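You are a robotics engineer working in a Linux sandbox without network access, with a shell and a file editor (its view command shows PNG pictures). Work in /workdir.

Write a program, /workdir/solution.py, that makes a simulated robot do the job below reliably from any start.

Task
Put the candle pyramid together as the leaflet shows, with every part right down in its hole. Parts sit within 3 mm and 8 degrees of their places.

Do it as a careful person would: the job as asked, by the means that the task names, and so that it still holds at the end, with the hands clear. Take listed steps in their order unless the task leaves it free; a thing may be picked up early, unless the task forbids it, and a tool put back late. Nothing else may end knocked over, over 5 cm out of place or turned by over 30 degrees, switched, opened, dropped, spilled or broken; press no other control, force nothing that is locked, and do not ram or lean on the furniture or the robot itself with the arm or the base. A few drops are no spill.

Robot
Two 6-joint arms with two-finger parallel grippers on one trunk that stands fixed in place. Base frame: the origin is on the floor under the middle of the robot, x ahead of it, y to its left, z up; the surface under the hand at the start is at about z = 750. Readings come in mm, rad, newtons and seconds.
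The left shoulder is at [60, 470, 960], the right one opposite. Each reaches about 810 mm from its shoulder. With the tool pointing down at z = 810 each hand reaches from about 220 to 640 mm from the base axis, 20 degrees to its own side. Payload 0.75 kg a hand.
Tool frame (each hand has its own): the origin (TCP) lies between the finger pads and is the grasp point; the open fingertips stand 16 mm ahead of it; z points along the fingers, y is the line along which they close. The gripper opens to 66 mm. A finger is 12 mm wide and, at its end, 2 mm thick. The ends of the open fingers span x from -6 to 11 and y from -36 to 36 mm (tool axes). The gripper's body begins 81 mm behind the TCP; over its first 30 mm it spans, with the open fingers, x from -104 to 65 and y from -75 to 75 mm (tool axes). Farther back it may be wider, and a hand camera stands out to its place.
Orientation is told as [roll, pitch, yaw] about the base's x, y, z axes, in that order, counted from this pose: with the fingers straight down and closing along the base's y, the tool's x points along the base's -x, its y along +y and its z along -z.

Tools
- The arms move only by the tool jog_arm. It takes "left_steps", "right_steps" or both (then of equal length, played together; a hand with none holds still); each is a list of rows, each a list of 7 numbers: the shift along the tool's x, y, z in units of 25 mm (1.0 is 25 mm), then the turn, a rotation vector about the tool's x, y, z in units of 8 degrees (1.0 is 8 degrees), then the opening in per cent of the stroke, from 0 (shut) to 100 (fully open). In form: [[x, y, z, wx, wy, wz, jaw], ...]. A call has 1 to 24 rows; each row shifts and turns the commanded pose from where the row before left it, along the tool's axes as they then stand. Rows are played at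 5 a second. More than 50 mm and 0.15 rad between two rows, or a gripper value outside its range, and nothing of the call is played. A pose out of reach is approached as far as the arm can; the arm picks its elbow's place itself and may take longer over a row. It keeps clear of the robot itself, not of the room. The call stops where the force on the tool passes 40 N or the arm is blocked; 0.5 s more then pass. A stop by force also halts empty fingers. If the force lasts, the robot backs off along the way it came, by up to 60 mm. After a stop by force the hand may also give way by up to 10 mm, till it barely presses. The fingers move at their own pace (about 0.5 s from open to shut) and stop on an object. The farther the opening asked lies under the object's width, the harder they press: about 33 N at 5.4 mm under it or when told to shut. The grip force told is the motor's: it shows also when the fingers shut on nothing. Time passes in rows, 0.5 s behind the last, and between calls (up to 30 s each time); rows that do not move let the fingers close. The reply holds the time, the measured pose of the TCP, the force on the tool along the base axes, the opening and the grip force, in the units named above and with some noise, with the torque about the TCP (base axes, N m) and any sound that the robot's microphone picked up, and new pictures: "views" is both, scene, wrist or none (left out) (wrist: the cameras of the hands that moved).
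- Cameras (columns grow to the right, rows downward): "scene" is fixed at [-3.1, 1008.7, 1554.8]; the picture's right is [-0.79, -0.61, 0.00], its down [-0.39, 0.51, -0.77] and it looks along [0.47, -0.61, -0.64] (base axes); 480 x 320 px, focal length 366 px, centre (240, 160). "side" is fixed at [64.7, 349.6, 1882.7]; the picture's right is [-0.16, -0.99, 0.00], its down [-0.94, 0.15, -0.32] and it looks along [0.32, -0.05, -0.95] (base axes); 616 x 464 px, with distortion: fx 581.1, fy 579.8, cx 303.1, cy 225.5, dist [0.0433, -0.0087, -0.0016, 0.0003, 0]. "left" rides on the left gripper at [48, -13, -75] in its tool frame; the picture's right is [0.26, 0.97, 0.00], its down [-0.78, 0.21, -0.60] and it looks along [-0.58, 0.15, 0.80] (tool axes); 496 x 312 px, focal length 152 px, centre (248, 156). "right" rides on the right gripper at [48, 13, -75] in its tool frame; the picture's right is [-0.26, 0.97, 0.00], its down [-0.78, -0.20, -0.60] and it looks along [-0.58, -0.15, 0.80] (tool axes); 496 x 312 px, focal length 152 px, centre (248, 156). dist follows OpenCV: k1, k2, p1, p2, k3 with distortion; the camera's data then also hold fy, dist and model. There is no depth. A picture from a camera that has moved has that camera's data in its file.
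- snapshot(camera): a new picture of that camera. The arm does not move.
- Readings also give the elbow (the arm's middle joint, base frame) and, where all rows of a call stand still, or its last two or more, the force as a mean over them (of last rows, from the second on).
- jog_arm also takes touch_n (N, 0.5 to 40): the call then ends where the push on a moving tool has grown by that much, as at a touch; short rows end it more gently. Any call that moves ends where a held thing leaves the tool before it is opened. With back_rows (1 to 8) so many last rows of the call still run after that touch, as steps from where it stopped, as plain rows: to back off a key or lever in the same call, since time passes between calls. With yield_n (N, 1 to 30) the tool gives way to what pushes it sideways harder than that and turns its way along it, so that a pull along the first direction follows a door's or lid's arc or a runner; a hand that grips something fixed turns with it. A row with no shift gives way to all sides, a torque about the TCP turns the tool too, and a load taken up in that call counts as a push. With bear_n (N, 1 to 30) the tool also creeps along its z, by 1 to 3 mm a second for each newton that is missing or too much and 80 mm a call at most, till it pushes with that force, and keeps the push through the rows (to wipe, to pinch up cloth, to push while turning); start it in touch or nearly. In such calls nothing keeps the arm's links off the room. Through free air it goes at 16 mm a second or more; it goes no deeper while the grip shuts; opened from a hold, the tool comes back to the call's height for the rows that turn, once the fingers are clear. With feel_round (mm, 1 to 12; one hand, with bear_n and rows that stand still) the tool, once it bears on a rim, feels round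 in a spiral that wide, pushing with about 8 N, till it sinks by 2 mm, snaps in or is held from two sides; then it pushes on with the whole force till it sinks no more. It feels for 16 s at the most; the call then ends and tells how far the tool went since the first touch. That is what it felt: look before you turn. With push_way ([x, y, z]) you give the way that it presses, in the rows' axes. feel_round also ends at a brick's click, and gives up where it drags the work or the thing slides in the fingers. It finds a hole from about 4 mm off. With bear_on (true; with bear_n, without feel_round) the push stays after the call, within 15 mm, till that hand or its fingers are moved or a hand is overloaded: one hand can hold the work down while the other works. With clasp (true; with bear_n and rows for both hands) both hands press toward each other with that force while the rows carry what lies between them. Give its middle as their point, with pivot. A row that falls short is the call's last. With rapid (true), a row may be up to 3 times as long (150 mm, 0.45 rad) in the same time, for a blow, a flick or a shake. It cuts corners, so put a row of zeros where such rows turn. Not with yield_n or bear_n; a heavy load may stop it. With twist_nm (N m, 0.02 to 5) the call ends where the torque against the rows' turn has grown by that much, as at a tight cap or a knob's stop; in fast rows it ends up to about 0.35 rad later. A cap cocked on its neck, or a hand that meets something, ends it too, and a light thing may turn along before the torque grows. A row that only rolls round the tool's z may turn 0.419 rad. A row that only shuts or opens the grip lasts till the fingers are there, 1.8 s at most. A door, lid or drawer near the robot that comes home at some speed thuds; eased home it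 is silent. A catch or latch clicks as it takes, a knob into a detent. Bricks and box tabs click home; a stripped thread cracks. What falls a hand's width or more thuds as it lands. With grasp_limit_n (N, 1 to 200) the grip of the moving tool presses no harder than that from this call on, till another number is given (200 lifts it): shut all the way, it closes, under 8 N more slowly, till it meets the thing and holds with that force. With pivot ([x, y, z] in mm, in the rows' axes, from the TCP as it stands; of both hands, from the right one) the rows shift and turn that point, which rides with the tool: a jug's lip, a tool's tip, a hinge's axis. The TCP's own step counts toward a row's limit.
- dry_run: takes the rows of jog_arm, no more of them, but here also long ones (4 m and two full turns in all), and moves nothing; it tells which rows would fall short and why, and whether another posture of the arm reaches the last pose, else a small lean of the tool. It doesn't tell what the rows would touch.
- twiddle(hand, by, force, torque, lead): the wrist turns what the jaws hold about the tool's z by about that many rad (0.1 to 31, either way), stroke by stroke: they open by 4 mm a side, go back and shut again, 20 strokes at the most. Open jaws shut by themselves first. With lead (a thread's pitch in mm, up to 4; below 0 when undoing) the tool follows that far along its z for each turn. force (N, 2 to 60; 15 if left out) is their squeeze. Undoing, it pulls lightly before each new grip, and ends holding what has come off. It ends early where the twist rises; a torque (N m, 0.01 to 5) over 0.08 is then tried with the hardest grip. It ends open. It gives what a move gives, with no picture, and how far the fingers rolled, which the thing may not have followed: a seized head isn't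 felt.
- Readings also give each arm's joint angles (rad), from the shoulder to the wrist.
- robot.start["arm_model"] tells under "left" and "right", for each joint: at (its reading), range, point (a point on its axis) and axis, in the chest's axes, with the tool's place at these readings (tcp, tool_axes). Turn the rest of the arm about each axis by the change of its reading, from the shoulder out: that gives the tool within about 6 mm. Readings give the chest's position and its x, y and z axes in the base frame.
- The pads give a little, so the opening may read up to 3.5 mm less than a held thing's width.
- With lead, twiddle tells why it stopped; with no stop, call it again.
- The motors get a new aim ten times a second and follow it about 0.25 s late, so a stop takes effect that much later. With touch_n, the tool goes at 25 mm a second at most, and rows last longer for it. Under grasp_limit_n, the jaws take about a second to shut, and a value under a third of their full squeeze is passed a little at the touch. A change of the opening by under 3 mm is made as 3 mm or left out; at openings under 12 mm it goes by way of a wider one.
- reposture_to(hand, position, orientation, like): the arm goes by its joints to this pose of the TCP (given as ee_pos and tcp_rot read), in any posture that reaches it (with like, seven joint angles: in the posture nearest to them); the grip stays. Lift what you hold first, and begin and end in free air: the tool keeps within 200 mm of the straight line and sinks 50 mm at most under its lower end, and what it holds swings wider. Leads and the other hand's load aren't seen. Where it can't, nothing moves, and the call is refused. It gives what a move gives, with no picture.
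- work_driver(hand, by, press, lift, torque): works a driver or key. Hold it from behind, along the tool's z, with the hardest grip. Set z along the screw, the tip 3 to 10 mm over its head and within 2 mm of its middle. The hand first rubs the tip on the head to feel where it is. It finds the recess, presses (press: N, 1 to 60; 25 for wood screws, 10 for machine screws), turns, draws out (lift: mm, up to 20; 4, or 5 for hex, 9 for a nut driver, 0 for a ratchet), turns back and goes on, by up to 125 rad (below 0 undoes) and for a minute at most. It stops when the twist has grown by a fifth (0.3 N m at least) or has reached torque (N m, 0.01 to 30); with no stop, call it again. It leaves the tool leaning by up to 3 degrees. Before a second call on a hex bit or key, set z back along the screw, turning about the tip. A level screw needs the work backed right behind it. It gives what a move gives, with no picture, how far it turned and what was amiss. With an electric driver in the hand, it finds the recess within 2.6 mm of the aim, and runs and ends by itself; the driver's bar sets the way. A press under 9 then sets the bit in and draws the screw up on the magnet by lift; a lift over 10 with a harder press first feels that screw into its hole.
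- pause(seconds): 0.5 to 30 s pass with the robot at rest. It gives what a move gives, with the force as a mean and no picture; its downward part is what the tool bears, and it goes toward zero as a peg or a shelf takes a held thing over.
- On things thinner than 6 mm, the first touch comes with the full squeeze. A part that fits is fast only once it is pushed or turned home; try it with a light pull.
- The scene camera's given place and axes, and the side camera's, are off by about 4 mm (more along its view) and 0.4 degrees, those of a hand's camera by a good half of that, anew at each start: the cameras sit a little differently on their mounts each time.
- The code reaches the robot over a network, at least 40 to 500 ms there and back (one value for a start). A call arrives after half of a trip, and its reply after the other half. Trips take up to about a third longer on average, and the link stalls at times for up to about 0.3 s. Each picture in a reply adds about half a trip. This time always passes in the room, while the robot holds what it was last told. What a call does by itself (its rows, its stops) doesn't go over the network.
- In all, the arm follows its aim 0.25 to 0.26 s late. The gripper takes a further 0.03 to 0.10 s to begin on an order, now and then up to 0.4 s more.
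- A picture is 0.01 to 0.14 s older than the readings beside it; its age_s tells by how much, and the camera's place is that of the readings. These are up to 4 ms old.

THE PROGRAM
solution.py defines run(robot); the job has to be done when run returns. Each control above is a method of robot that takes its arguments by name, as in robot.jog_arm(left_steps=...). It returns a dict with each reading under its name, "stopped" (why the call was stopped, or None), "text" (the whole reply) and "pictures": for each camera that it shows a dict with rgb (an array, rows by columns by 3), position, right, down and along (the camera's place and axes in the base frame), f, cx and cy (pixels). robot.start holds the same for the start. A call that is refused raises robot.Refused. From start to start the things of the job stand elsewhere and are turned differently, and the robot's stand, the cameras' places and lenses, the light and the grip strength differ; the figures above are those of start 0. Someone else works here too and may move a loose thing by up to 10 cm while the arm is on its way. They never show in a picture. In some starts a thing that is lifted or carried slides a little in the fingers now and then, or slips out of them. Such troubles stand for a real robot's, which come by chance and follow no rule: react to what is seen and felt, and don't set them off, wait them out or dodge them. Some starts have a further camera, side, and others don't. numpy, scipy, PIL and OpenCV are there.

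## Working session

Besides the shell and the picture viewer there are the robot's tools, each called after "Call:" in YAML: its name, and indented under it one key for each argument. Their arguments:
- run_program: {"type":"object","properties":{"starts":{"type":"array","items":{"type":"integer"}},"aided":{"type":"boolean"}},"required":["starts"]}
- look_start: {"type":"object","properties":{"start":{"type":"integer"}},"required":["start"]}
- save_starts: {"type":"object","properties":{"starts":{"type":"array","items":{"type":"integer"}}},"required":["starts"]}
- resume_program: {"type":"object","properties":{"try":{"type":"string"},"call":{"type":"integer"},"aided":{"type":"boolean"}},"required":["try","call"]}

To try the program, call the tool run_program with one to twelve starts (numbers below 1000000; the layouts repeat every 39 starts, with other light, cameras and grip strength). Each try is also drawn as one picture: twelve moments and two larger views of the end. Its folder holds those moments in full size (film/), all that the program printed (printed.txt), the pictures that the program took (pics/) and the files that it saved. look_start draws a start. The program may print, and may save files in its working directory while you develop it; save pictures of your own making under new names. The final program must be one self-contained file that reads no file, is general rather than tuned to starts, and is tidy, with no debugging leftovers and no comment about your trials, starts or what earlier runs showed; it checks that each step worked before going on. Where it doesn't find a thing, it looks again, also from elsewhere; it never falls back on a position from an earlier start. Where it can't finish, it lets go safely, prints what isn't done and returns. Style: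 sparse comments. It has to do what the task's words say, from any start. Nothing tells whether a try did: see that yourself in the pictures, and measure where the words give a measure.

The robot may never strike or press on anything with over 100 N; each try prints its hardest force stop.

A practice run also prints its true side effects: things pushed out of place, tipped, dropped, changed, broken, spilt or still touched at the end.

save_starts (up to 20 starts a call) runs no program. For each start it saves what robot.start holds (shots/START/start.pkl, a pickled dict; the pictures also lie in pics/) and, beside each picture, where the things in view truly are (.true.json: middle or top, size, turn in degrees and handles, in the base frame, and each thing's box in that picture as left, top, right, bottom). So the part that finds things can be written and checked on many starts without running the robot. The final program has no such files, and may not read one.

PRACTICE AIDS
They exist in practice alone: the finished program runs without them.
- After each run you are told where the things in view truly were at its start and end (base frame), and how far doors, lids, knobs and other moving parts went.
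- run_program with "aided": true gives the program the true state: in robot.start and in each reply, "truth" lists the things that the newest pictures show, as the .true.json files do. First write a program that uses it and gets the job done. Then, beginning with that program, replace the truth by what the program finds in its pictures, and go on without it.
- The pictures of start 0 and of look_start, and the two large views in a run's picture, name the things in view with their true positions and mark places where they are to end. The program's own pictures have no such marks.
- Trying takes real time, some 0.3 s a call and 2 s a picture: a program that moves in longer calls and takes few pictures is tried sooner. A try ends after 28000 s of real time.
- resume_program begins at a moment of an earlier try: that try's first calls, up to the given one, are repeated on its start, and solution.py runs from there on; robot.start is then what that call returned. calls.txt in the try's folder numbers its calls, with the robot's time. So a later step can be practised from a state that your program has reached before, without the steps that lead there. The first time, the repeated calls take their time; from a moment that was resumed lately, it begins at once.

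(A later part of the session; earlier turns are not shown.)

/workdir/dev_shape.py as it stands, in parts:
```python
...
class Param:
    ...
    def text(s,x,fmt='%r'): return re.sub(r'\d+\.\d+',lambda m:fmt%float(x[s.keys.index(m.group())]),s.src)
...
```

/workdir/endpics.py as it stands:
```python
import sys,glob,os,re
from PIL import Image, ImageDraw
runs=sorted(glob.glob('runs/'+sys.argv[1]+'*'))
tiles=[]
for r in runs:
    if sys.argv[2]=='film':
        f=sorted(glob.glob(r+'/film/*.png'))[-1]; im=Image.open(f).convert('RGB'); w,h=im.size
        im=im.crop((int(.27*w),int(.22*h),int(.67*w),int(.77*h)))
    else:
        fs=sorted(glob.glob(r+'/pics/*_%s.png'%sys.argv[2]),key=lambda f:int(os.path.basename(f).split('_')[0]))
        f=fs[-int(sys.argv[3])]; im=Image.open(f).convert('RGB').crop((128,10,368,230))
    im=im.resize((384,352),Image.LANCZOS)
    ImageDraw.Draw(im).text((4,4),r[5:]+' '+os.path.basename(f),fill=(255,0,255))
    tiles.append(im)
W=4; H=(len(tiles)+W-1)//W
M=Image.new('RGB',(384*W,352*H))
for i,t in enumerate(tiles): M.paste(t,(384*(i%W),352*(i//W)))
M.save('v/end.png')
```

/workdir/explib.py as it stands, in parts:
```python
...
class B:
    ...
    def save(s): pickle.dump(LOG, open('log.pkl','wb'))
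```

Call:
run_program:
  starts: [330,331,332,333,334,335,336,337,351,354,363,366]
  aided: false

```text
start 330: the program ran to its end; ended at 2337 s after 1637 calls; force stops 0; side effects: none; picture: runs/046_start330/film.png
truly, at the start (base frame, mm): snow disc middle [355.0, 105.0, 787.0], turned -90.0 degrees; wooden fir middle [306.0, 198.0, 794.0], turned 130.0 degrees; wooden snowman middle [335.0, 350.0, 793.0], turned -152.0 degrees; turned post middle [360.0, 410.0, 838.0], turned -90.0 degrees; pyramid candle middle [360.0, -5.0, 797.0], turned -90.0 degrees; turned post middle [440.0, 410.0, 838.0], turned -90.0 degrees; pyramid candle middle [440.0, -5.0, 797.0], turned -90.0 degrees; turned post middle [520.0, 410.0, 838.0], turned -90.0 degrees; pyramid candle middle [520.0, -5.0, 797.0], turned -90.0 degrees; turned post middle [600.0, 410.0, 838.0], turned -90.0 degrees; pyramid candle middle [600.0, -5.0, 797.0], turned -90.0 degrees; cross frame middle [599.0, 541.0, 767.0], turned -152.0 degrees; hub shaft middle [589.0, 64.0, 848.0], turned -90.0 degrees; wooden vane middle [317.0, 588.0, 764.0], turned 35.0 degrees; wooden vane middle [430.0, 545.0, 777.0], turned 90.0 degrees; wooden vane middle [312.0, -158.0, 764.0], turned 39.0 degrees
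truly, at the end (base frame, mm): snow disc middle [506.0, 242.0, 793.0], turned -65.0 degrees; wooden fir middle [520.0, 211.0, 821.0], turned 153.0 degrees; wooden snowman middle [492.0, 273.0, 820.0], turned 77.0 degrees; turned post middle [554.0, 290.0, 838.0], turned -97.0 degrees; turned post middle [555.0, 194.0, 838.0], turned -107.0 degrees; pyramid candle middle [507.0, 159.0, 819.0], turned 20.0 degrees; turned post middle [459.0, 194.0, 838.0], turned -108.0 degrees; pyramid candle middle [506.0, 325.0, 819.0], turned -129.0 degrees; turned post middle [458.0, 290.0, 838.0], turned -76.0 degrees; pyramid candle middle [424.0, 241.0, 819.0], turned -100.0 degrees; cross frame middle [507.0, 242.0, 897.0], turned -179.0 degrees; hub shaft middle [506.0, 241.0, 887.0], turned -86.0 degrees; wooden vane middle [511.0, 170.0, 946.0], turned -86.0 degrees; wooden vane middle [442.0, 273.0, 946.0], turned 154.0 degrees; wooden vane middle [501.0, 313.0, 946.0], turned 94.0 degrees; wooden vane middle [566.0, 281.0, 946.0], turned 34.0 degrees
trouble: the vane hangs badly in the hand
the pyramid is complete

start 331: the program ran to its end; ended at 2009 s after 1264 calls; force stops 0; side effects: none; picture: runs/046_start331/film.png
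truly, at the start (base frame, mm): snow disc middle [305.0, 81.0, 783.0], turned 176.0 degrees; wooden fir middle [320.0, 352.0, 794.0], turned 96.0 degrees; wooden snowman middle [547.0, 457.0, 793.0], turned -42.0 degrees; turned post middle [360.0, 410.0, 838.0], turned -90.0 degrees; pyramid candle middle [360.0, -5.0, 797.0], turned -90.0 degrees; turned post middle [440.0, 410.0, 838.0], turned -90.0 degrees; pyramid candle middle [440.0, -5.0, 797.0], turned -90.0 degrees; turned post middle [520.0, 410.0, 838.0], turned -90.0 degrees; pyramid candle middle [520.0, -5.0, 797.0], turned -90.0 degrees; turned post middle [600.0, 410.0, 838.0], turned -90.0 degrees; pyramid candle middle [600.0, -5.0, 797.0], turned -90.0 degrees; cross frame middle [593.0, 569.0, 767.0], turned 169.0 degrees; hub shaft middle [565.0, 59.0, 795.0], turned -106.0 degrees; wooden vane middle [310.0, 536.0, 764.0], turned 42.0 degrees; wooden vane middle [430.0, 544.0, 777.0], turned 90.0 degrees; wooden vane middle [340.0, -125.0, 777.0], turned -90.0 degrees
truly, at the end (base frame, mm): snow disc middle [523.0, 241.0, 793.0], turned 151.0 degrees; wooden fir middle [553.0, 225.0, 821.0], turned -40.0 degrees; wooden snowman middle [494.0, 258.0, 820.0], turned 0.0 degrees; turned post middle [475.0, 193.0, 838.0], turned -107.0 degrees; pyramid candle middle [606.0, 241.0, 819.0], turned -78.0 degrees; turned post middle [571.0, 289.0, 838.0], turned -100.0 degrees; pyramid candle middle [523.0, 158.0, 819.0], turned 20.0 degrees; turned post middle [571.0, 193.0, 838.0], turned -95.0 degrees; pyramid candle middle [523.0, 324.0, 819.0], turned -120.0 degrees; turned post middle [475.0, 289.0, 838.0], turned -98.0 degrees; pyramid candle middle [440.0, 241.0, 819.0], turned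 -10.0 degrees; cross frame middle [523.0, 241.0, 897.0], turned -180.0 degrees; hub shaft middle [522.0, 242.0, 887.0], turned 167.0 degrees; wooden vane middle [453.0, 258.0, 946.0], turned 167.0 degrees; wooden vane middle [592.0, 226.0, 946.0], turned -13.0 degrees; wooden vane middle [543.0, 173.0, 946.0], turned -73.0 degrees
trouble: the hub shaft is not where it was
trouble: the hub shaft is not where it was
the pyramid is complete

start 332: the program ran to its end; ended at 2110 s after 1369 calls; force stops 0; side effects: none; picture: runs/046_start332/film.png
truly, at the start (base frame, mm): snow disc middle [452.0, 71.0, 786.0], turned -87.0 degrees; wooden fir middle [321.0, 395.0, 794.0], turned 96.0 degrees; wooden snowman middle [349.0, 46.0, 793.0], turned 137.0 degrees; turned post middle [360.0, 410.0, 838.0], turned -90.0 degrees; pyramid candle middle [360.0, -5.0, 797.0], turned -90.0 degrees; turned post middle [440.0, 410.0, 838.0], turned -90.0 degrees; pyramid candle middle [440.0, -5.0, 797.0], turned -90.0 degrees; turned post middle [520.0, 410.0, 838.0], turned -90.0 degrees; pyramid candle middle [520.0, -5.0, 797.0], turned -90.0 degrees; turned post middle [600.0, 410.0, 838.0], turned -90.0 degrees; pyramid candle middle [600.0, -5.0, 797.0], turned -90.0 degrees; cross frame middle [580.0, 590.0, 767.0], turned -2.0 degrees; hub shaft middle [589.0, 64.0, 848.0], turned -90.0 degrees; wooden vane middle [340.0, 544.0, 777.0], turned 90.0 degrees; wooden vane middle [430.0, 545.0, 777.0], turned 90.0 degrees; wooden vane middle [340.0, -125.0, 777.0], turned -90.0 degrees
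truly, at the end (base frame, mm): snow disc middle [508.0, 245.0, 793.0], turned -66.0 degrees; wooden fir middle [522.0, 214.0, 821.0], turned 27.0 degrees; wooden snowman middle [494.0, 276.0, 820.0], turned 166.0 degrees; turned post middle [460.0, 197.0, 838.0], turned -108.0 degrees; pyramid candle middle [591.0, 244.0, 819.0], turned -76.0 degrees; turned post middle [556.0, 196.0, 838.0], turned -111.0 degrees; pyramid candle middle [508.0, 161.0, 819.0], turned 20.0 degrees; turned post middle [556.0, 292.0, 838.0], turned -96.0 degrees; pyramid candle middle [508.0, 328.0, 819.0], turned -178.0 degrees; turned post middle [460.0, 293.0, 838.0], turned -94.0 degrees; pyramid candle middle [425.0, 244.0, 819.0], turned -100.0 degrees; cross frame middle [508.0, 245.0, 897.0], turned 0.0 degrees; hub shaft middle [508.0, 245.0, 887.0], turned -86.0 degrees; wooden vane middle [444.0, 277.0, 946.0], turned 154.0 degrees; wooden vane middle [513.0, 174.0, 946.0], turned -86.0 degrees; wooden vane middle [567.0, 286.0, 946.0], turned 34.0 degrees
the pyramid is complete

start 333: the program ran to its end; ended at 1873 s after 1334 calls; force stops 0; side effects: none; picture: runs/046_start333/film.png
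truly, at the start (base frame, mm): snow disc middle [405.0, 5.0, 787.0], turned -90.0 degrees; wooden fir middle [396.0, 260.0, 794.0], turned -169.0 degrees; wooden snowman middle [537.0, -20.0, 793.0], turned 8.0 degrees; turned post middle [410.0, 310.0, 838.0], turned -90.0 degrees; pyramid candle middle [410.0, -105.0, 797.0], turned -90.0 degrees; turned post middle [490.0, 310.0, 838.0], turned -90.0 degrees; pyramid candle middle [490.0, -105.0, 797.0], turned -90.0 degrees; turned post middle [570.0, 310.0, 838.0], turned -90.0 degrees; pyramid candle middle [570.0, -105.0, 797.0], turned -90.0 degrees; turned post middle [650.0, 310.0, 838.0], turned -90.0 degrees; pyramid candle middle [650.0, -105.0, 797.0], turned -90.0 degrees; cross frame middle [602.0, 497.0, 767.0], turned 143.0 degrees; hub shaft middle [615.0, -27.0, 795.0], turned -113.0 degrees; wooden vane middle [390.0, 444.0, 777.0], turned 90.0 degrees; wooden vane middle [480.0, 445.0, 777.0], turned 90.0 degrees; wooden vane middle [390.0, -225.0, 777.0], turned -90.0 degrees
truly, at the end (base frame, mm): snow disc middle [545.0, 141.0, 793.0], turned -70.0 degrees; wooden fir middle [556.0, 109.0, 821.0], turned 83.0 degrees; wooden snowman middle [534.0, 173.0, 820.0], turned 36.0 degrees; turned post middle [498.0, 189.0, 838.0], turned -88.0 degrees; pyramid candle middle [628.0, 141.0, 819.0], turned -72.0 degrees; turned post middle [593.0, 188.0, 838.0], turned -104.0 degrees; pyramid candle middle [545.0, 58.0, 819.0], turned 21.0 degrees; turned post middle [593.0, 92.0, 838.0], turned -109.0 degrees; pyramid candle middle [545.0, 224.0, 819.0], turned -171.0 degrees; turned post middle [497.0, 93.0, 838.0], turned -114.0 degrees; pyramid candle middle [462.0, 141.0, 819.0], turned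 -40.0 degrees; cross frame middle [545.0, 141.0, 897.0], turned 90.0 degrees; hub shaft middle [545.0, 141.0, 887.0], turned -13.0 degrees; wooden vane middle [476.0, 158.0, 946.0], turned 167.0 degrees; wooden vane middle [615.0, 125.0, 946.0], turned -13.0 degrees; wooden vane middle [566.0, 72.0, 946.0], turned -73.0 degrees
trouble: the hub shaft is not where it was
the pyramid is complete

start 334: the program ran to its end; ended at 1796 s after 1230 calls; force stops 0; side effects: none; picture: runs/046_start334/film.png
truly, at the start (base frame, mm): snow disc middle [355.0, 155.0, 787.0], turned -90.0 degrees; wooden fir middle [380.0, 382.0, 794.0], turned -167.0 degrees; wooden snowman middle [370.0, 302.0, 793.0], turned 32.0 degrees; turned post middle [360.0, 460.0, 838.0], turned -90.0 degrees; pyramid candle middle [360.0, 45.0, 797.0], turned -90.0 degrees; turned post middle [440.0, 460.0, 838.0], turned -90.0 degrees; pyramid candle middle [440.0, 45.0, 797.0], turned -90.0 degrees; turned post middle [520.0, 460.0, 838.0], turned -90.0 degrees; pyramid candle middle [520.0, 45.0, 797.0], turned -90.0 degrees; turned post middle [600.0, 460.0, 838.0], turned -90.0 degrees; pyramid candle middle [600.0, 45.0, 797.0], turned -90.0 degrees; cross frame middle [553.0, 608.0, 767.0], turned 81.0 degrees; hub shaft middle [589.0, 113.0, 848.0], turned -90.0 degrees; wooden vane middle [340.0, 594.0, 777.0], turned 90.0 degrees; wooden vane middle [430.0, 594.0, 777.0], turned 90.0 degrees; wooden vane middle [340.0, -75.0, 777.0], turned -90.0 degrees
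truly, at the end (base frame, mm): snow disc middle [495.0, 293.0, 793.0], turned -59.0 degrees; wooden fir middle [513.0, 264.0, 821.0], turned 70.0 degrees; wooden snowman middle [477.0, 322.0, 820.0], turned 46.0 degrees; turned post middle [448.0, 342.0, 838.0], turned -110.0 degrees; pyramid candle middle [495.0, 210.0, 819.0], turned 19.0 degrees; turned post middle [447.0, 245.0, 838.0], turned -120.0 degrees; pyramid candle middle [579.0, 292.0, 819.0], turned -91.0 degrees; turned post middle [544.0, 340.0, 838.0], turned -101.0 degrees; pyramid candle middle [496.0, 376.0, 819.0], turned -151.0 degrees; turned post middle [543.0, 244.0, 838.0], turned -111.0 degrees; pyramid candle middle [413.0, 294.0, 819.0], turned -52.0 degrees; cross frame middle [496.0, 293.0, 897.0], turned 90.0 degrees; hub shaft middle [495.0, 293.0, 887.0], turned -72.0 degrees; wooden vane middle [543.0, 346.0, 946.0], turned 47.0 degrees; wooden vane middle [425.0, 308.0, 946.0], turned 168.0 degrees; wooden vane middle [565.0, 277.0, 946.0], turned -12.0 degrees
the pyramid is complete

start 335: the program ran to its end; ended at 1796 s after 1287 calls; force stops 0; side effects: none; picture: runs/046_start335/film.png
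truly, at the start (base frame, mm): snow disc middle [304.0, 129.0, 783.0], turned -59.0 degrees; wooden fir middle [356.0, 339.0, 794.0], turned -74.0 degrees; wooden snowman middle [457.0, 86.0, 793.0], turned 69.0 degrees; turned post middle [360.0, 410.0, 838.0], turned -90.0 degrees; pyramid candle middle [360.0, -5.0, 797.0], turned -90.0 degrees; turned post middle [440.0, 410.0, 838.0], turned -90.0 degrees; pyramid candle middle [440.0, -5.0, 797.0], turned -90.0 degrees; turned post middle [520.0, 410.0, 838.0], turned -90.0 degrees; pyramid candle middle [520.0, -5.0, 797.0], turned -90.0 degrees; turned post middle [600.0, 410.0, 838.0], turned -90.0 degrees; pyramid candle middle [600.0, -5.0, 797.0], turned -90.0 degrees; cross frame middle [632.0, 594.0, 767.0], turned -132.0 degrees; hub shaft middle [589.0, 64.0, 848.0], turned -90.0 degrees; wooden vane middle [340.0, 544.0, 777.0], turned 90.0 degrees; wooden vane middle [430.0, 545.0, 777.0], turned 90.0 degrees; wooden vane middle [327.0, -120.0, 767.0], turned 6.0 degrees
truly, at the end (base frame, mm): snow disc middle [497.0, 239.0, 793.0], turned -97.0 degrees; wooden fir middle [493.0, 206.0, 821.0], turned -148.0 degrees; wooden snowman middle [501.0, 273.0, 820.0], turned 94.0 degrees; turned post middle [545.0, 191.0, 838.0], turned -109.0 degrees; pyramid candle middle [580.0, 239.0, 819.0], turned -76.0 degrees; turned post middle [546.0, 288.0, 838.0], turned -98.0 degrees; pyramid candle middle [497.0, 157.0, 819.0], turned 10.0 degrees; turned post middle [449.0, 192.0, 838.0], turned -108.0 degrees; pyramid candle middle [498.0, 323.0, 819.0], turned -120.0 degrees; turned post middle [450.0, 288.0, 838.0], turned -99.0 degrees; pyramid candle middle [414.0, 240.0, 819.0], turned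 -101.0 degrees; cross frame middle [497.0, 239.0, 897.0], turned -180.0 degrees; hub shaft middle [498.0, 239.0, 887.0], turned -82.0 degrees; wooden vane middle [564.0, 213.0, 946.0], turned -22.0 degrees; wooden vane middle [432.0, 266.0, 946.0], turned 158.0 degrees; wooden vane middle [442.0, 195.0, 946.0], turned -142.0 degrees
trouble: the vane is not right down
the pyramid is complete

start 336: the program ran to its end; ended at 2008 s after 1257 calls; force stops 0; side effects: none; picture: runs/046_start336/film.png
truly, at the start (base frame, mm): snow disc middle [355.0, 146.0, 785.0], turned 179.0 degrees; wooden fir middle [483.0, 510.0, 794.0], turned -9.0 degrees; wooden snowman middle [307.0, 261.0, 793.0], turned 38.0 degrees; turned post middle [360.0, 410.0, 838.0], turned -90.0 degrees; pyramid candle middle [360.0, -5.0, 797.0], turned -90.0 degrees; turned post middle [440.0, 410.0, 838.0], turned -90.0 degrees; pyramid candle middle [440.0, -5.0, 797.0], turned -90.0 degrees; turned post middle [520.0, 410.0, 838.0], turned -90.0 degrees; pyramid candle middle [520.0, -5.0, 797.0], turned -90.0 degrees; turned post middle [600.0, 410.0, 838.0], turned -90.0 degrees; pyramid candle middle [600.0, -5.0, 797.0], turned -90.0 degrees; cross frame middle [620.0, 602.0, 767.0], turned -8.0 degrees; hub shaft middle [496.0, 74.0, 795.0], turned 38.0 degrees; wooden vane middle [340.0, 544.0, 777.0], turned 90.0 degrees; wooden vane middle [430.0, 545.0, 777.0], turned 90.0 degrees; wooden vane middle [323.0, -154.0, 764.0], turned -6.0 degrees
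truly, at the end (base frame, mm): snow disc middle [495.0, 241.0, 793.0], turned 170.0 degrees; wooden fir middle [528.0, 235.0, 821.0], turned -27.0 degrees; wooden snowman middle [461.0, 247.0, 820.0], turned 56.0 degrees; turned post middle [542.0, 290.0, 838.0], turned -96.0 degrees; pyramid candle middle [578.0, 243.0, 819.0], turned -77.0 degrees; turned post middle [449.0, 191.0, 838.0], turned -106.0 degrees; pyramid candle middle [498.0, 158.0, 819.0], turned 32.0 degrees; turned post middle [545.0, 194.0, 838.0], turned -106.0 degrees; pyramid candle middle [493.0, 323.0, 819.0], turned -89.0 degrees; turned post middle [446.0, 287.0, 838.0], turned -97.0 degrees; pyramid candle middle [412.0, 238.0, 819.0], turned 2.0 degrees; cross frame middle [495.0, 241.0, 897.0], turned -88.0 degrees; hub shaft middle [495.0, 241.0, 887.0], turned 142.0 degrees; wooden vane middle [485.0, 170.0, 946.0], turned -98.0 degrees; wooden vane middle [551.0, 197.0, 946.0], turned -38.0 degrees; wooden vane middle [505.0, 312.0, 946.0], turned 82.0 degrees
trouble: the hub shaft is not where it was
the pyramid is complete

start 337: the program ran to its end; ended at 2271 s after 1417 calls; force stops 0; side effects: none; picture: runs/046_start337/film.png
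truly, at the start (base frame, mm): snow disc middle [405.0, 5.0, 787.0], turned -90.0 degrees; wooden fir middle [432.0, 147.0, 794.0], turned 43.0 degrees; wooden snowman middle [488.0, -43.0, 793.0], turned -139.0 degrees; turned post middle [410.0, 310.0, 838.0], turned -90.0 degrees; pyramid candle middle [410.0, -105.0, 797.0], turned -90.0 degrees; turned post middle [490.0, 310.0, 838.0], turned -90.0 degrees; pyramid candle middle [490.0, -105.0, 797.0], turned -90.0 degrees; turned post middle [570.0, 310.0, 838.0], turned -90.0 degrees; pyramid candle middle [570.0, -105.0, 797.0], turned -90.0 degrees; turned post middle [650.0, 310.0, 838.0], turned -90.0 degrees; pyramid candle middle [650.0, -105.0, 797.0], turned -90.0 degrees; cross frame middle [645.0, 467.0, 767.0], turned -78.0 degrees; hub shaft middle [615.0, -19.0, 795.0], turned -78.0 degrees; wooden vane middle [390.0, 444.0, 777.0], turned 90.0 degrees; wooden vane middle [480.0, 444.0, 777.0], turned 90.0 degrees; wooden vane middle [354.0, -192.0, 767.0], turned -58.0 degrees
truly, at the end (base frame, mm): snow disc middle [554.0, 150.0, 793.0], turned -69.0 degrees; wooden fir middle [566.0, 118.0, 821.0], turned 46.0 degrees; wooden snowman middle [542.0, 182.0, 820.0], turned -119.0 degrees; turned post middle [504.0, 195.0, 838.0], turned -102.0 degrees; turned post middle [600.0, 199.0, 838.0], turned -104.0 degrees; pyramid candle middle [558.0, 66.0, 819.0], turned 23.0 degrees; turned post middle [604.0, 104.0, 838.0], turned -104.0 degrees; pyramid candle middle [550.0, 232.0, 819.0], turned -178.0 degrees; turned post middle [508.0, 99.0, 838.0], turned -112.0 degrees; pyramid candle middle [471.0, 146.0, 819.0], turned -117.0 degrees; cross frame middle [554.0, 149.0, 897.0],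 turned -87.0 degrees; hub shaft middle [554.0, 150.0, 887.0], turned -178.0 degrees; wooden vane middle [625.0, 152.0, 946.0], turned 2.0 degrees; wooden vane middle [482.0, 148.0, 946.0], turned -178.0 degrees; wooden vane middle [592.0, 89.0, 946.0], turned -59.0 degrees; wooden vane middle [516.0, 211.0, 946.0], turned 121.0 degrees
the pyramid is complete

start 351: the program ran to its end; ended at 1906 s after 1168 calls; force stops 0; side effects: none; picture: runs/046_start351/film.png
truly, at the start (base frame, mm): snow disc middle [286.0, 201.0, 781.0], turned 177.0 degrees; wooden fir middle [393.0, 469.0, 794.0], turned 58.0 degrees; wooden snowman middle [307.0, 436.0, 793.0], turned 161.0 degrees; turned post middle [360.0, 510.0, 838.0], turned -90.0 degrees; pyramid candle middle [360.0, 95.0, 797.0], turned -90.0 degrees; turned post middle [440.0, 510.0, 838.0], turned -90.0 degrees; pyramid candle middle [440.0, 95.0, 797.0], turned -90.0 degrees; turned post middle [520.0, 510.0, 838.0], turned -90.0 degrees; pyramid candle middle [520.0, 95.0, 797.0], turned -89.0 degrees; turned post middle [600.0, 510.0, 838.0], turned -90.0 degrees; pyramid candle middle [600.0, 95.0, 797.0], turned -90.0 degrees; cross frame middle [632.0, 703.0, 767.0], turned 174.0 degrees; hub shaft middle [498.0, 52.0, 829.0], turned -39.0 degrees; wooden vane middle [314.0, 583.0, 769.0], turned -39.0 degrees; wooden vane middle [430.0, 644.0, 777.0], turned 90.0 degrees; wooden vane middle [340.0, -25.0, 777.0], turned -90.0 degrees
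truly, at the end (base frame, mm): snow disc middle [517.0, 319.0, 793.0], turned 75.0 degrees; wooden fir middle [508.0, 286.0, 821.0], turned -62.0 degrees; wooden snowman middle [526.0, 352.0, 820.0], turned 33.0 degrees; turned post middle [566.0, 366.0, 838.0], turned -113.0 degrees; pyramid candle middle [600.0, 318.0, 819.0], turned -172.0 degrees; turned post middle [565.0, 270.0, 838.0], turned -122.0 degrees; pyramid candle middle [519.0, 401.0, 819.0], turned -131.0 degrees; turned post middle [470.0, 368.0, 838.0], turned -101.0 degrees; pyramid candle middle [517.0, 236.0, 819.0], turned 30.0 degrees; turned post middle [469.0, 272.0, 838.0], turned -110.0 degrees; pyramid candle middle [435.0, 320.0, 819.0], turned -9.0 degrees; cross frame middle [518.0, 319.0, 897.0], turned 90.0 degrees; hub shaft middle [517.0, 318.0, 887.0], turned 86.0 degrees; wooden vane middle [576.0, 278.0, 946.0], turned -34.0 degrees; wooden vane middle [458.0, 358.0, 946.0], turned 146.0 degrees; wooden vane middle [581.0, 350.0, 946.0], turned 26.0 degrees
the pyramid is complete

start 354: the program ran to its end; ended at 1915 s after 1206 calls; force stops 0; side effects: none; picture: runs/046_start354/film.png
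truly, at the start (base frame, mm): snow disc middle [335.0, 148.0, 785.0], turned -97.0 degrees; wooden fir middle [485.0, 453.0, 794.0], turned -172.0 degrees; wooden snowman middle [452.0, 372.0, 793.0], turned 171.0 degrees; turned post middle [360.0, 410.0, 838.0], turned -90.0 degrees; pyramid candle middle [360.0, -5.0, 797.0], turned -90.0 degrees; turned post middle [440.0, 410.0, 838.0], turned -90.0 degrees; pyramid candle middle [436.0, -7.0, 798.0], turned -95.0 degrees; turned post middle [520.0, 410.0, 838.0], turned -90.0 degrees; pyramid candle middle [523.0, -8.0, 798.0], turned -84.0 degrees; turned post middle [600.0, 410.0, 838.0], turned -90.0 degrees; pyramid candle middle [600.0, -5.0, 797.0], turned -90.0 degrees; cross frame middle [635.0, 534.0, 767.0], turned -48.0 degrees; hub shaft middle [483.0, -111.0, 829.0], turned 86.0 degrees; wooden vane middle [340.0, 544.0, 777.0], turned 90.0 degrees; wooden vane middle [430.0, 545.0, 777.0], turned 90.0 degrees; wooden vane middle [340.0, -125.0, 777.0], turned -90.0 degrees
truly, at the end (base frame, mm): snow disc middle [500.0, 253.0, 793.0], turned -102.0 degrees; wooden fir middle [493.0, 220.0, 821.0], turned -115.0 degrees; wooden snowman middle [507.0, 286.0, 820.0], turned 81.0 degrees; turned post middle [454.0, 302.0, 838.0], turned -101.0 degrees; pyramid candle middle [583.0, 250.0, 819.0], turned -80.0 degrees; turned post middle [547.0, 203.0, 838.0], turned -110.0 degrees; pyramid candle middle [498.0, 169.0, 819.0], turned 30.0 degrees; turned post middle [550.0, 299.0, 838.0], turned -100.0 degrees; pyramid candle middle [503.0, 335.0, 819.0], turned -153.0 degrees; turned post middle [451.0, 206.0, 838.0], turned -109.0 degrees; pyramid candle middle [417.0, 255.0, 819.0],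 turned -11.0 degrees; cross frame middle [500.0, 252.0, 897.0], turned -92.0 degrees; hub shaft middle [499.0, 253.0, 887.0], turned -142.0 degrees; wooden vane middle [509.0, 182.0, 946.0], turned -82.0 degrees; wooden vane middle [556.0, 297.0, 946.0], turned 38.0 degrees; wooden vane middle [490.0, 324.0, 946.0], turned 98.0 degrees
the pyramid is complete

start 363: the program ran to its end; ended at 2071 s after 1309 calls; force stops 0; side effects: none; picture: runs/046_start363/film.png
truly, at the start (base frame, mm): snow disc middle [355.0, 155.0, 787.0], turned -90.0 degrees; wooden fir middle [299.0, 371.0, 794.0], turned -112.0 degrees; wooden snowman middle [298.0, 262.0, 793.0], turned -55.0 degrees; turned post middle [360.0, 460.0, 838.0], turned -90.0 degrees; pyramid candle middle [360.0, 45.0, 797.0], turned -90.0 degrees; turned post middle [440.0, 460.0, 838.0], turned -90.0 degrees; pyramid candle middle [440.0, 45.0, 797.0], turned -90.0 degrees; turned post middle [520.0, 460.0, 838.0], turned -90.0 degrees; pyramid candle middle [520.0, 45.0, 797.0], turned -90.0 degrees; turned post middle [600.0, 460.0, 838.0], turned -90.0 degrees; pyramid candle middle [600.0, 45.0, 797.0], turned -90.0 degrees; cross frame middle [575.0, 577.0, 767.0], turned -136.0 degrees; hub shaft middle [548.0, 119.0, 795.0], turned -128.0 degrees; wooden vane middle [284.0, 632.0, 763.0], turned 70.0 degrees; wooden vane middle [430.0, 595.0, 777.0], turned 90.0 degrees; wooden vane middle [340.0, -75.0, 777.0], turned -90.0 degrees
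truly, at the end (base frame, mm): snow disc middle [512.0, 272.0, 793.0], turned -59.0 degrees; wooden fir middle [529.0, 243.0, 821.0], turned 123.0 degrees; wooden snowman middle [495.0, 301.0, 820.0], turned -32.0 degrees; turned post middle [465.0, 321.0, 838.0], turned -107.0 degrees; pyramid candle middle [595.0, 270.0, 819.0], turned -161.0 degrees; turned post middle [463.0, 224.0, 838.0], turned -131.0 degrees; pyramid candle middle [511.0, 189.0, 819.0], turned 49.0 degrees; turned post middle [561.0, 319.0, 838.0], turned -99.0 degrees; pyramid candle middle [514.0, 355.0, 819.0], turned -151.0 degrees; turned post middle [559.0, 223.0, 838.0], turned -110.0 degrees; pyramid candle middle [430.0, 273.0, 819.0], turned -42.0 degrees; cross frame middle [512.0, 272.0, 897.0], turned 179.0 degrees; hub shaft middle [512.0, 271.0, 887.0], turned 34.0 degrees; wooden vane middle [517.0, 200.0, 946.0], turned -86.0 degrees; wooden vane middle [448.0, 303.0, 946.0], turned 154.0 degrees; wooden vane middle [576.0, 240.0, 946.0], turned -26.0 degrees
trouble: the hands have no place to meet
the pyramid is complete

start 366: the program ran to its end; ended at 1733 s after 1154 calls; force stops 0; side effects: none; picture: runs/046_start366/film.png
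truly, at the start (base frame, mm): snow disc middle [300.0, 129.0, 783.0], turned -91.0 degrees; wooden fir middle [306.0, 47.0, 794.0], turned 130.0 degrees; wooden snowman middle [337.0, 237.0, 793.0], turned 66.0 degrees; turned post middle [360.0, 460.0, 838.0], turned -90.0 degrees; pyramid candle middle [360.0, 45.0, 797.0], turned -90.0 degrees; turned post middle [440.0, 460.0, 838.0], turned -90.0 degrees; pyramid candle middle [440.0, 45.0, 797.0], turned -90.0 degrees; turned post middle [520.0, 460.0, 838.0], turned -90.0 degrees; pyramid candle middle [517.0, 42.0, 798.0], turned -96.0 degrees; turned post middle [600.0, 460.0, 838.0], turned -90.0 degrees; pyramid candle middle [600.0, 45.0, 797.0], turned -90.0 degrees; cross frame middle [611.0, 576.0, 767.0], turned 40.0 degrees; hub shaft middle [518.0, 127.0, 829.0], turned -58.0 degrees; wooden vane middle [332.0, 403.0, 764.0], turned -9.0 degrees; wooden vane middle [430.0, 594.0, 777.0], turned 90.0 degrees; wooden vane middle [340.0, -75.0, 777.0], turned -90.0 degrees
truly, at the end (base frame, mm): snow disc middle [523.0, 290.0, 793.0], turned 57.0 degrees; wooden fir middle [541.0, 318.0, 821.0], turned -170.0 degrees; wooden snowman middle [504.0, 262.0, 820.0], turned 78.0 degrees; turned post middle [474.0, 339.0, 838.0], turned -109.0 degrees; pyramid candle middle [606.0, 291.0, 819.0], turned -171.0 degrees; turned post middle [475.0, 243.0, 838.0], turned -119.0 degrees; pyramid candle middle [523.0, 374.0, 819.0], turned -139.0 degrees; turned post middle [571.0, 339.0, 838.0], turned -99.0 degrees; pyramid candle middle [523.0, 208.0, 819.0], turned 42.0 degrees; turned post middle [571.0, 243.0, 838.0], turned -110.0 degrees; pyramid candle middle [440.0, 290.0, 819.0], turned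 -32.0 degrees; cross frame middle [522.0, 290.0, 897.0], turned 0.0 degrees; hub shaft middle [522.0, 291.0, 887.0], turned 135.0 degrees; wooden vane middle [504.0, 222.0, 946.0], turned -105.0 degrees; wooden vane middle [472.0, 341.0, 946.0], turned 135.0 degrees; wooden vane middle [573.0, 240.0, 946.0], turned -45.0 degrees
trouble: the hub shaft is not where it was
the pyramid is complete
```

```bash
cd /workdir && md5sum solution.py && ls runs | grep '^046' && python endpics.py 046 film && ls -la v/end.png
```

```text
83ab18209c3e1ad9a36400f6b92b5306  solution.py
046_start330
046_start331
046_start332
046_start333
046_start334
046_start335
046_start336
046_start337
046_start351
046_start354
046_start363
046_start366
-rw-r--r-- 1 agent agent 2171639 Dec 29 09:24 v/end.png
```

View /workdir/v/end.png

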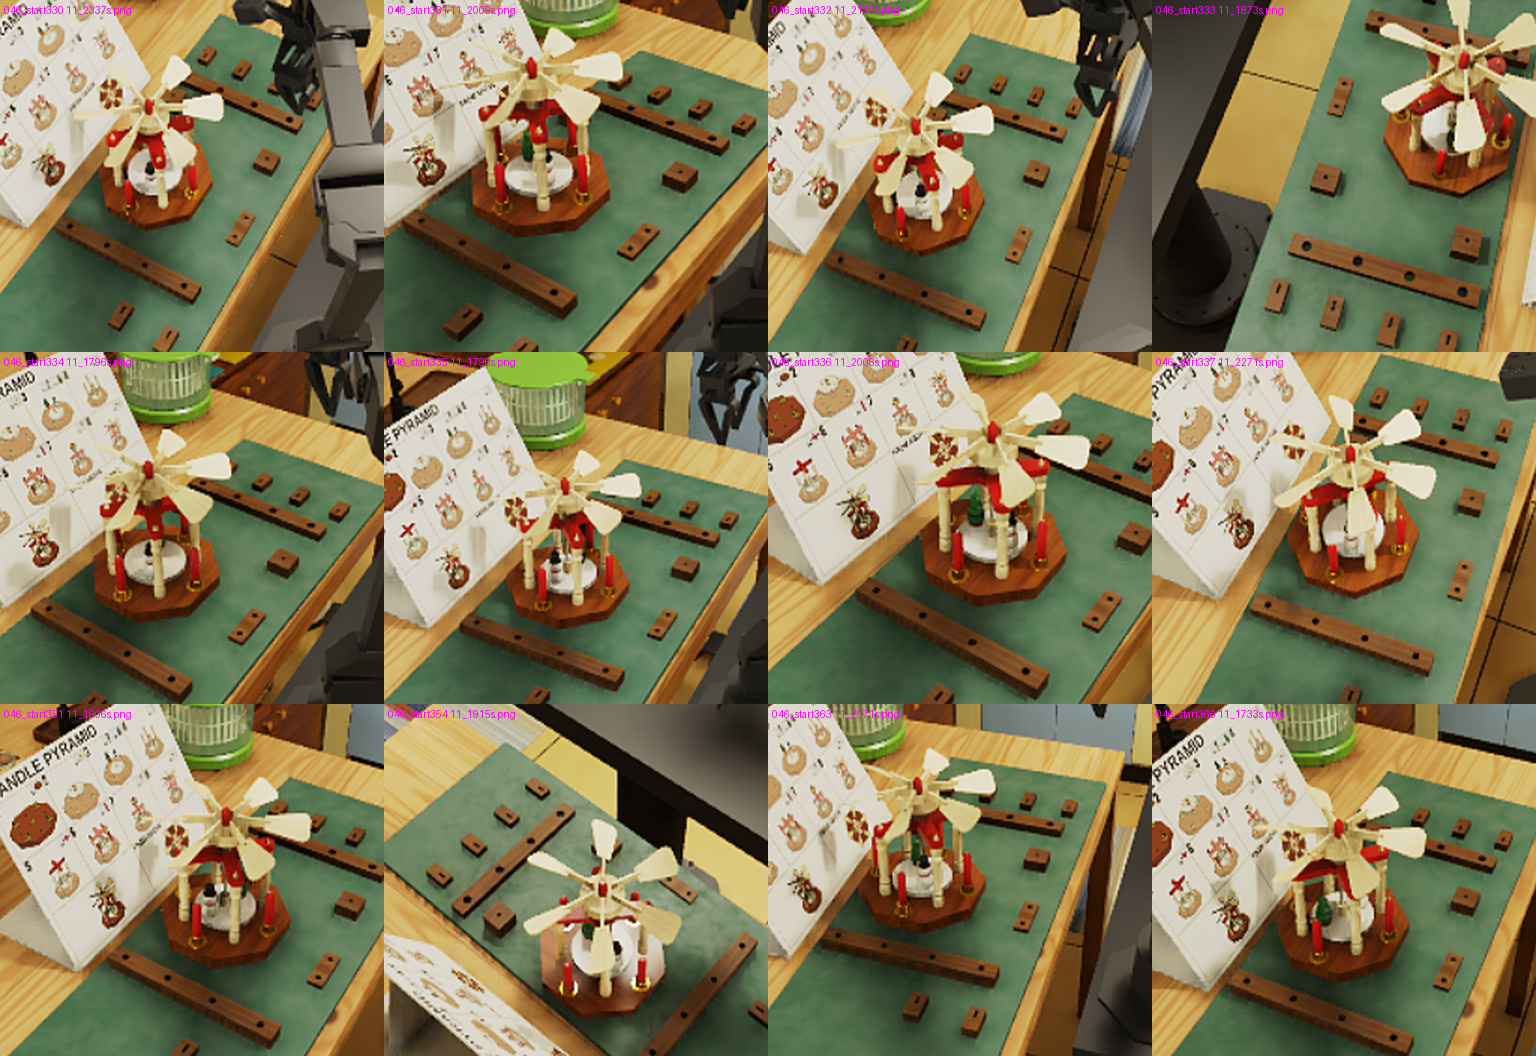

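```bash
cd /workdir && cat endpics.py; cat sheet.py; ls runs/046_start330 runs/046_start330/film; ls runs/046_start330/pics | tail -12
```

```text
import sys,glob,os,re
from PIL import Image, ImageDraw
runs=sorted(glob.glob('runs/'+sys.argv[1]+'*'))
tiles=[]
for r in runs:
    if sys.argv[2]=='film':
        f=sorted(glob.glob(r+'/film/*.png'))[-1]; im=Image.open(f).convert('RGB'); w,h=im.size
        im=im.crop((int(.27*w),int(.22*h),int(.67*w),int(.77*h)))
    else:
        fs=sorted(glob.glob(r+'/pics/*_%s.png'%sys.argv[2]),key=lambda f:int(os.path.basename(f).split('_')[0]))
        f=fs[-int(sys.argv[3])]; im=Image.open(f).convert('RGB').crop((128,10,368,230))
    im=im.resize((384,352),Image.LANCZOS)
    ImageDraw.Draw(im).text((4,4),r[5:]+' '+os.path.basename(f),fill=(255,0,255))
    tiles.append(im)
W=4; H=(len(tiles)+W-1)//W
M=Image.new('RGB',(384*W,352*H))
for i,t in enumerate(tiles): M.paste(t,(384*(i%W),352*(i//W)))
M.save('v/end.png')
import sys,glob,os,json
from PIL import Image, ImageDraw
run,a,b,step=sys.argv[1],int(sys.argv[2]),int(sys.argv[3]),int(sys.argv[4])
fs=sorted(glob.glob('runs/%s/pics/*_left.png'%run)+glob.glob('runs/%s/pics/*_right.png'%run),key=lambda f:int(os.path.basename(f).split('_')[0]))
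fs=[f for f in fs if a<=int(os.path.basename(f).split('_')[0])<=b][::step]
W=int(sys.argv[5]) if len(sys.argv)>5 else 8; w=1560//W; h=w*3//4
M=Image.new('RGB',(w*W,h*((len(fs)+W-1)//W)))
for i,f in enumerate(fs):
    im=Image.open(f).convert('RGB').crop((128,30,368,210)).resize((w,h),Image.LANCZOS); ImageDraw.Draw(im).text((2,2),os.path.basename(f)[:-4],fill=(255,0,255)); M.paste(im,(w*(i%W),h*(i//W)))
M.save('v/sheet.png'); print(len(fs),M.size)
runs/046_start330:
calls.txt
film
film.png
pics
printed.txt
solution.py

runs/046_start330/film:
00_0s.png
01_77s.png
02_127s.png
03_254s.png
04_486s.png
05_666s.png
06_928s.png
07_1141s.png
08_1559s.png
09_2048s.png
10_2162s.png
11_2337s.png
980_left.json
980_left.png
984_left.json
984_left.png
987_left.json
987_left.png
989_left.json
989_left.png
993_left.json
993_left.png
996_left.json
996_left.png
```

```bash
cd /workdir && cat > lastviews.py <<'EOF'
import sys,glob,os
from PIL import Image, ImageDraw
runs=[r for r in sorted(glob.glob('runs/046_*')) if r[-3:] in sys.argv[2:]]
n=int(sys.argv[1])
w,h=384,400
M=Image.new('RGB',(w*n,h*len(runs)))
for j,r in enumerate(runs):
    fs=sorted(glob.glob(r+'/pics/*_left.png')+glob.glob(r+'/pics/*_right.png'),key=lambda f:int(os.path.basename(f).split('_')[0]))[-n:]
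    for i,f in enumerate(fs):
        im=Image.open(f).convert('RGB').crop((152,10,344,210)).resize((w,h),Image.LANCZOS)
        ImageDraw.Draw(im).text((4,4),r[-3:]+' '+os.path.basename(f),fill=(255,0,255))
        M.paste(im,(w*i,h*j))
M.save('v/last.png')
EOF
python lastviews.py 4 330 337; cp v/last.png v/last_a.png
cat > bigend.py <<'EOF'
import sys,glob,os
from PIL import Image, ImageDraw
runs=sorted(glob.glob('runs/046_*'))
for part in range(2):
    M=Image.new('RGB',(520*3,520*2))
    for i,r in enumerate(runs[part*6:part*6+6]):
        fs=sorted(glob.glob(r+'/pics/*_left.png')+glob.glob(r+'/pics/*_right.png'),key=lambda f:int(os.path.basename(f).split('_')[0]))
        f=fs[-1]
        im=Image.open(f).convert('RGB').crop((148,10,348,210)).resize((520,520),Image.LANCZOS)
        ImageDraw.Draw(im).text((4,4),r[-3:]+' '+os.path.basename(f),fill=(255,0,255))
        M.paste(im,(520*(i%3),520*(i//3)))
    M.save('v/big%d.png'%part)
EOF
python bigend.py
```

```text
(no output)
```

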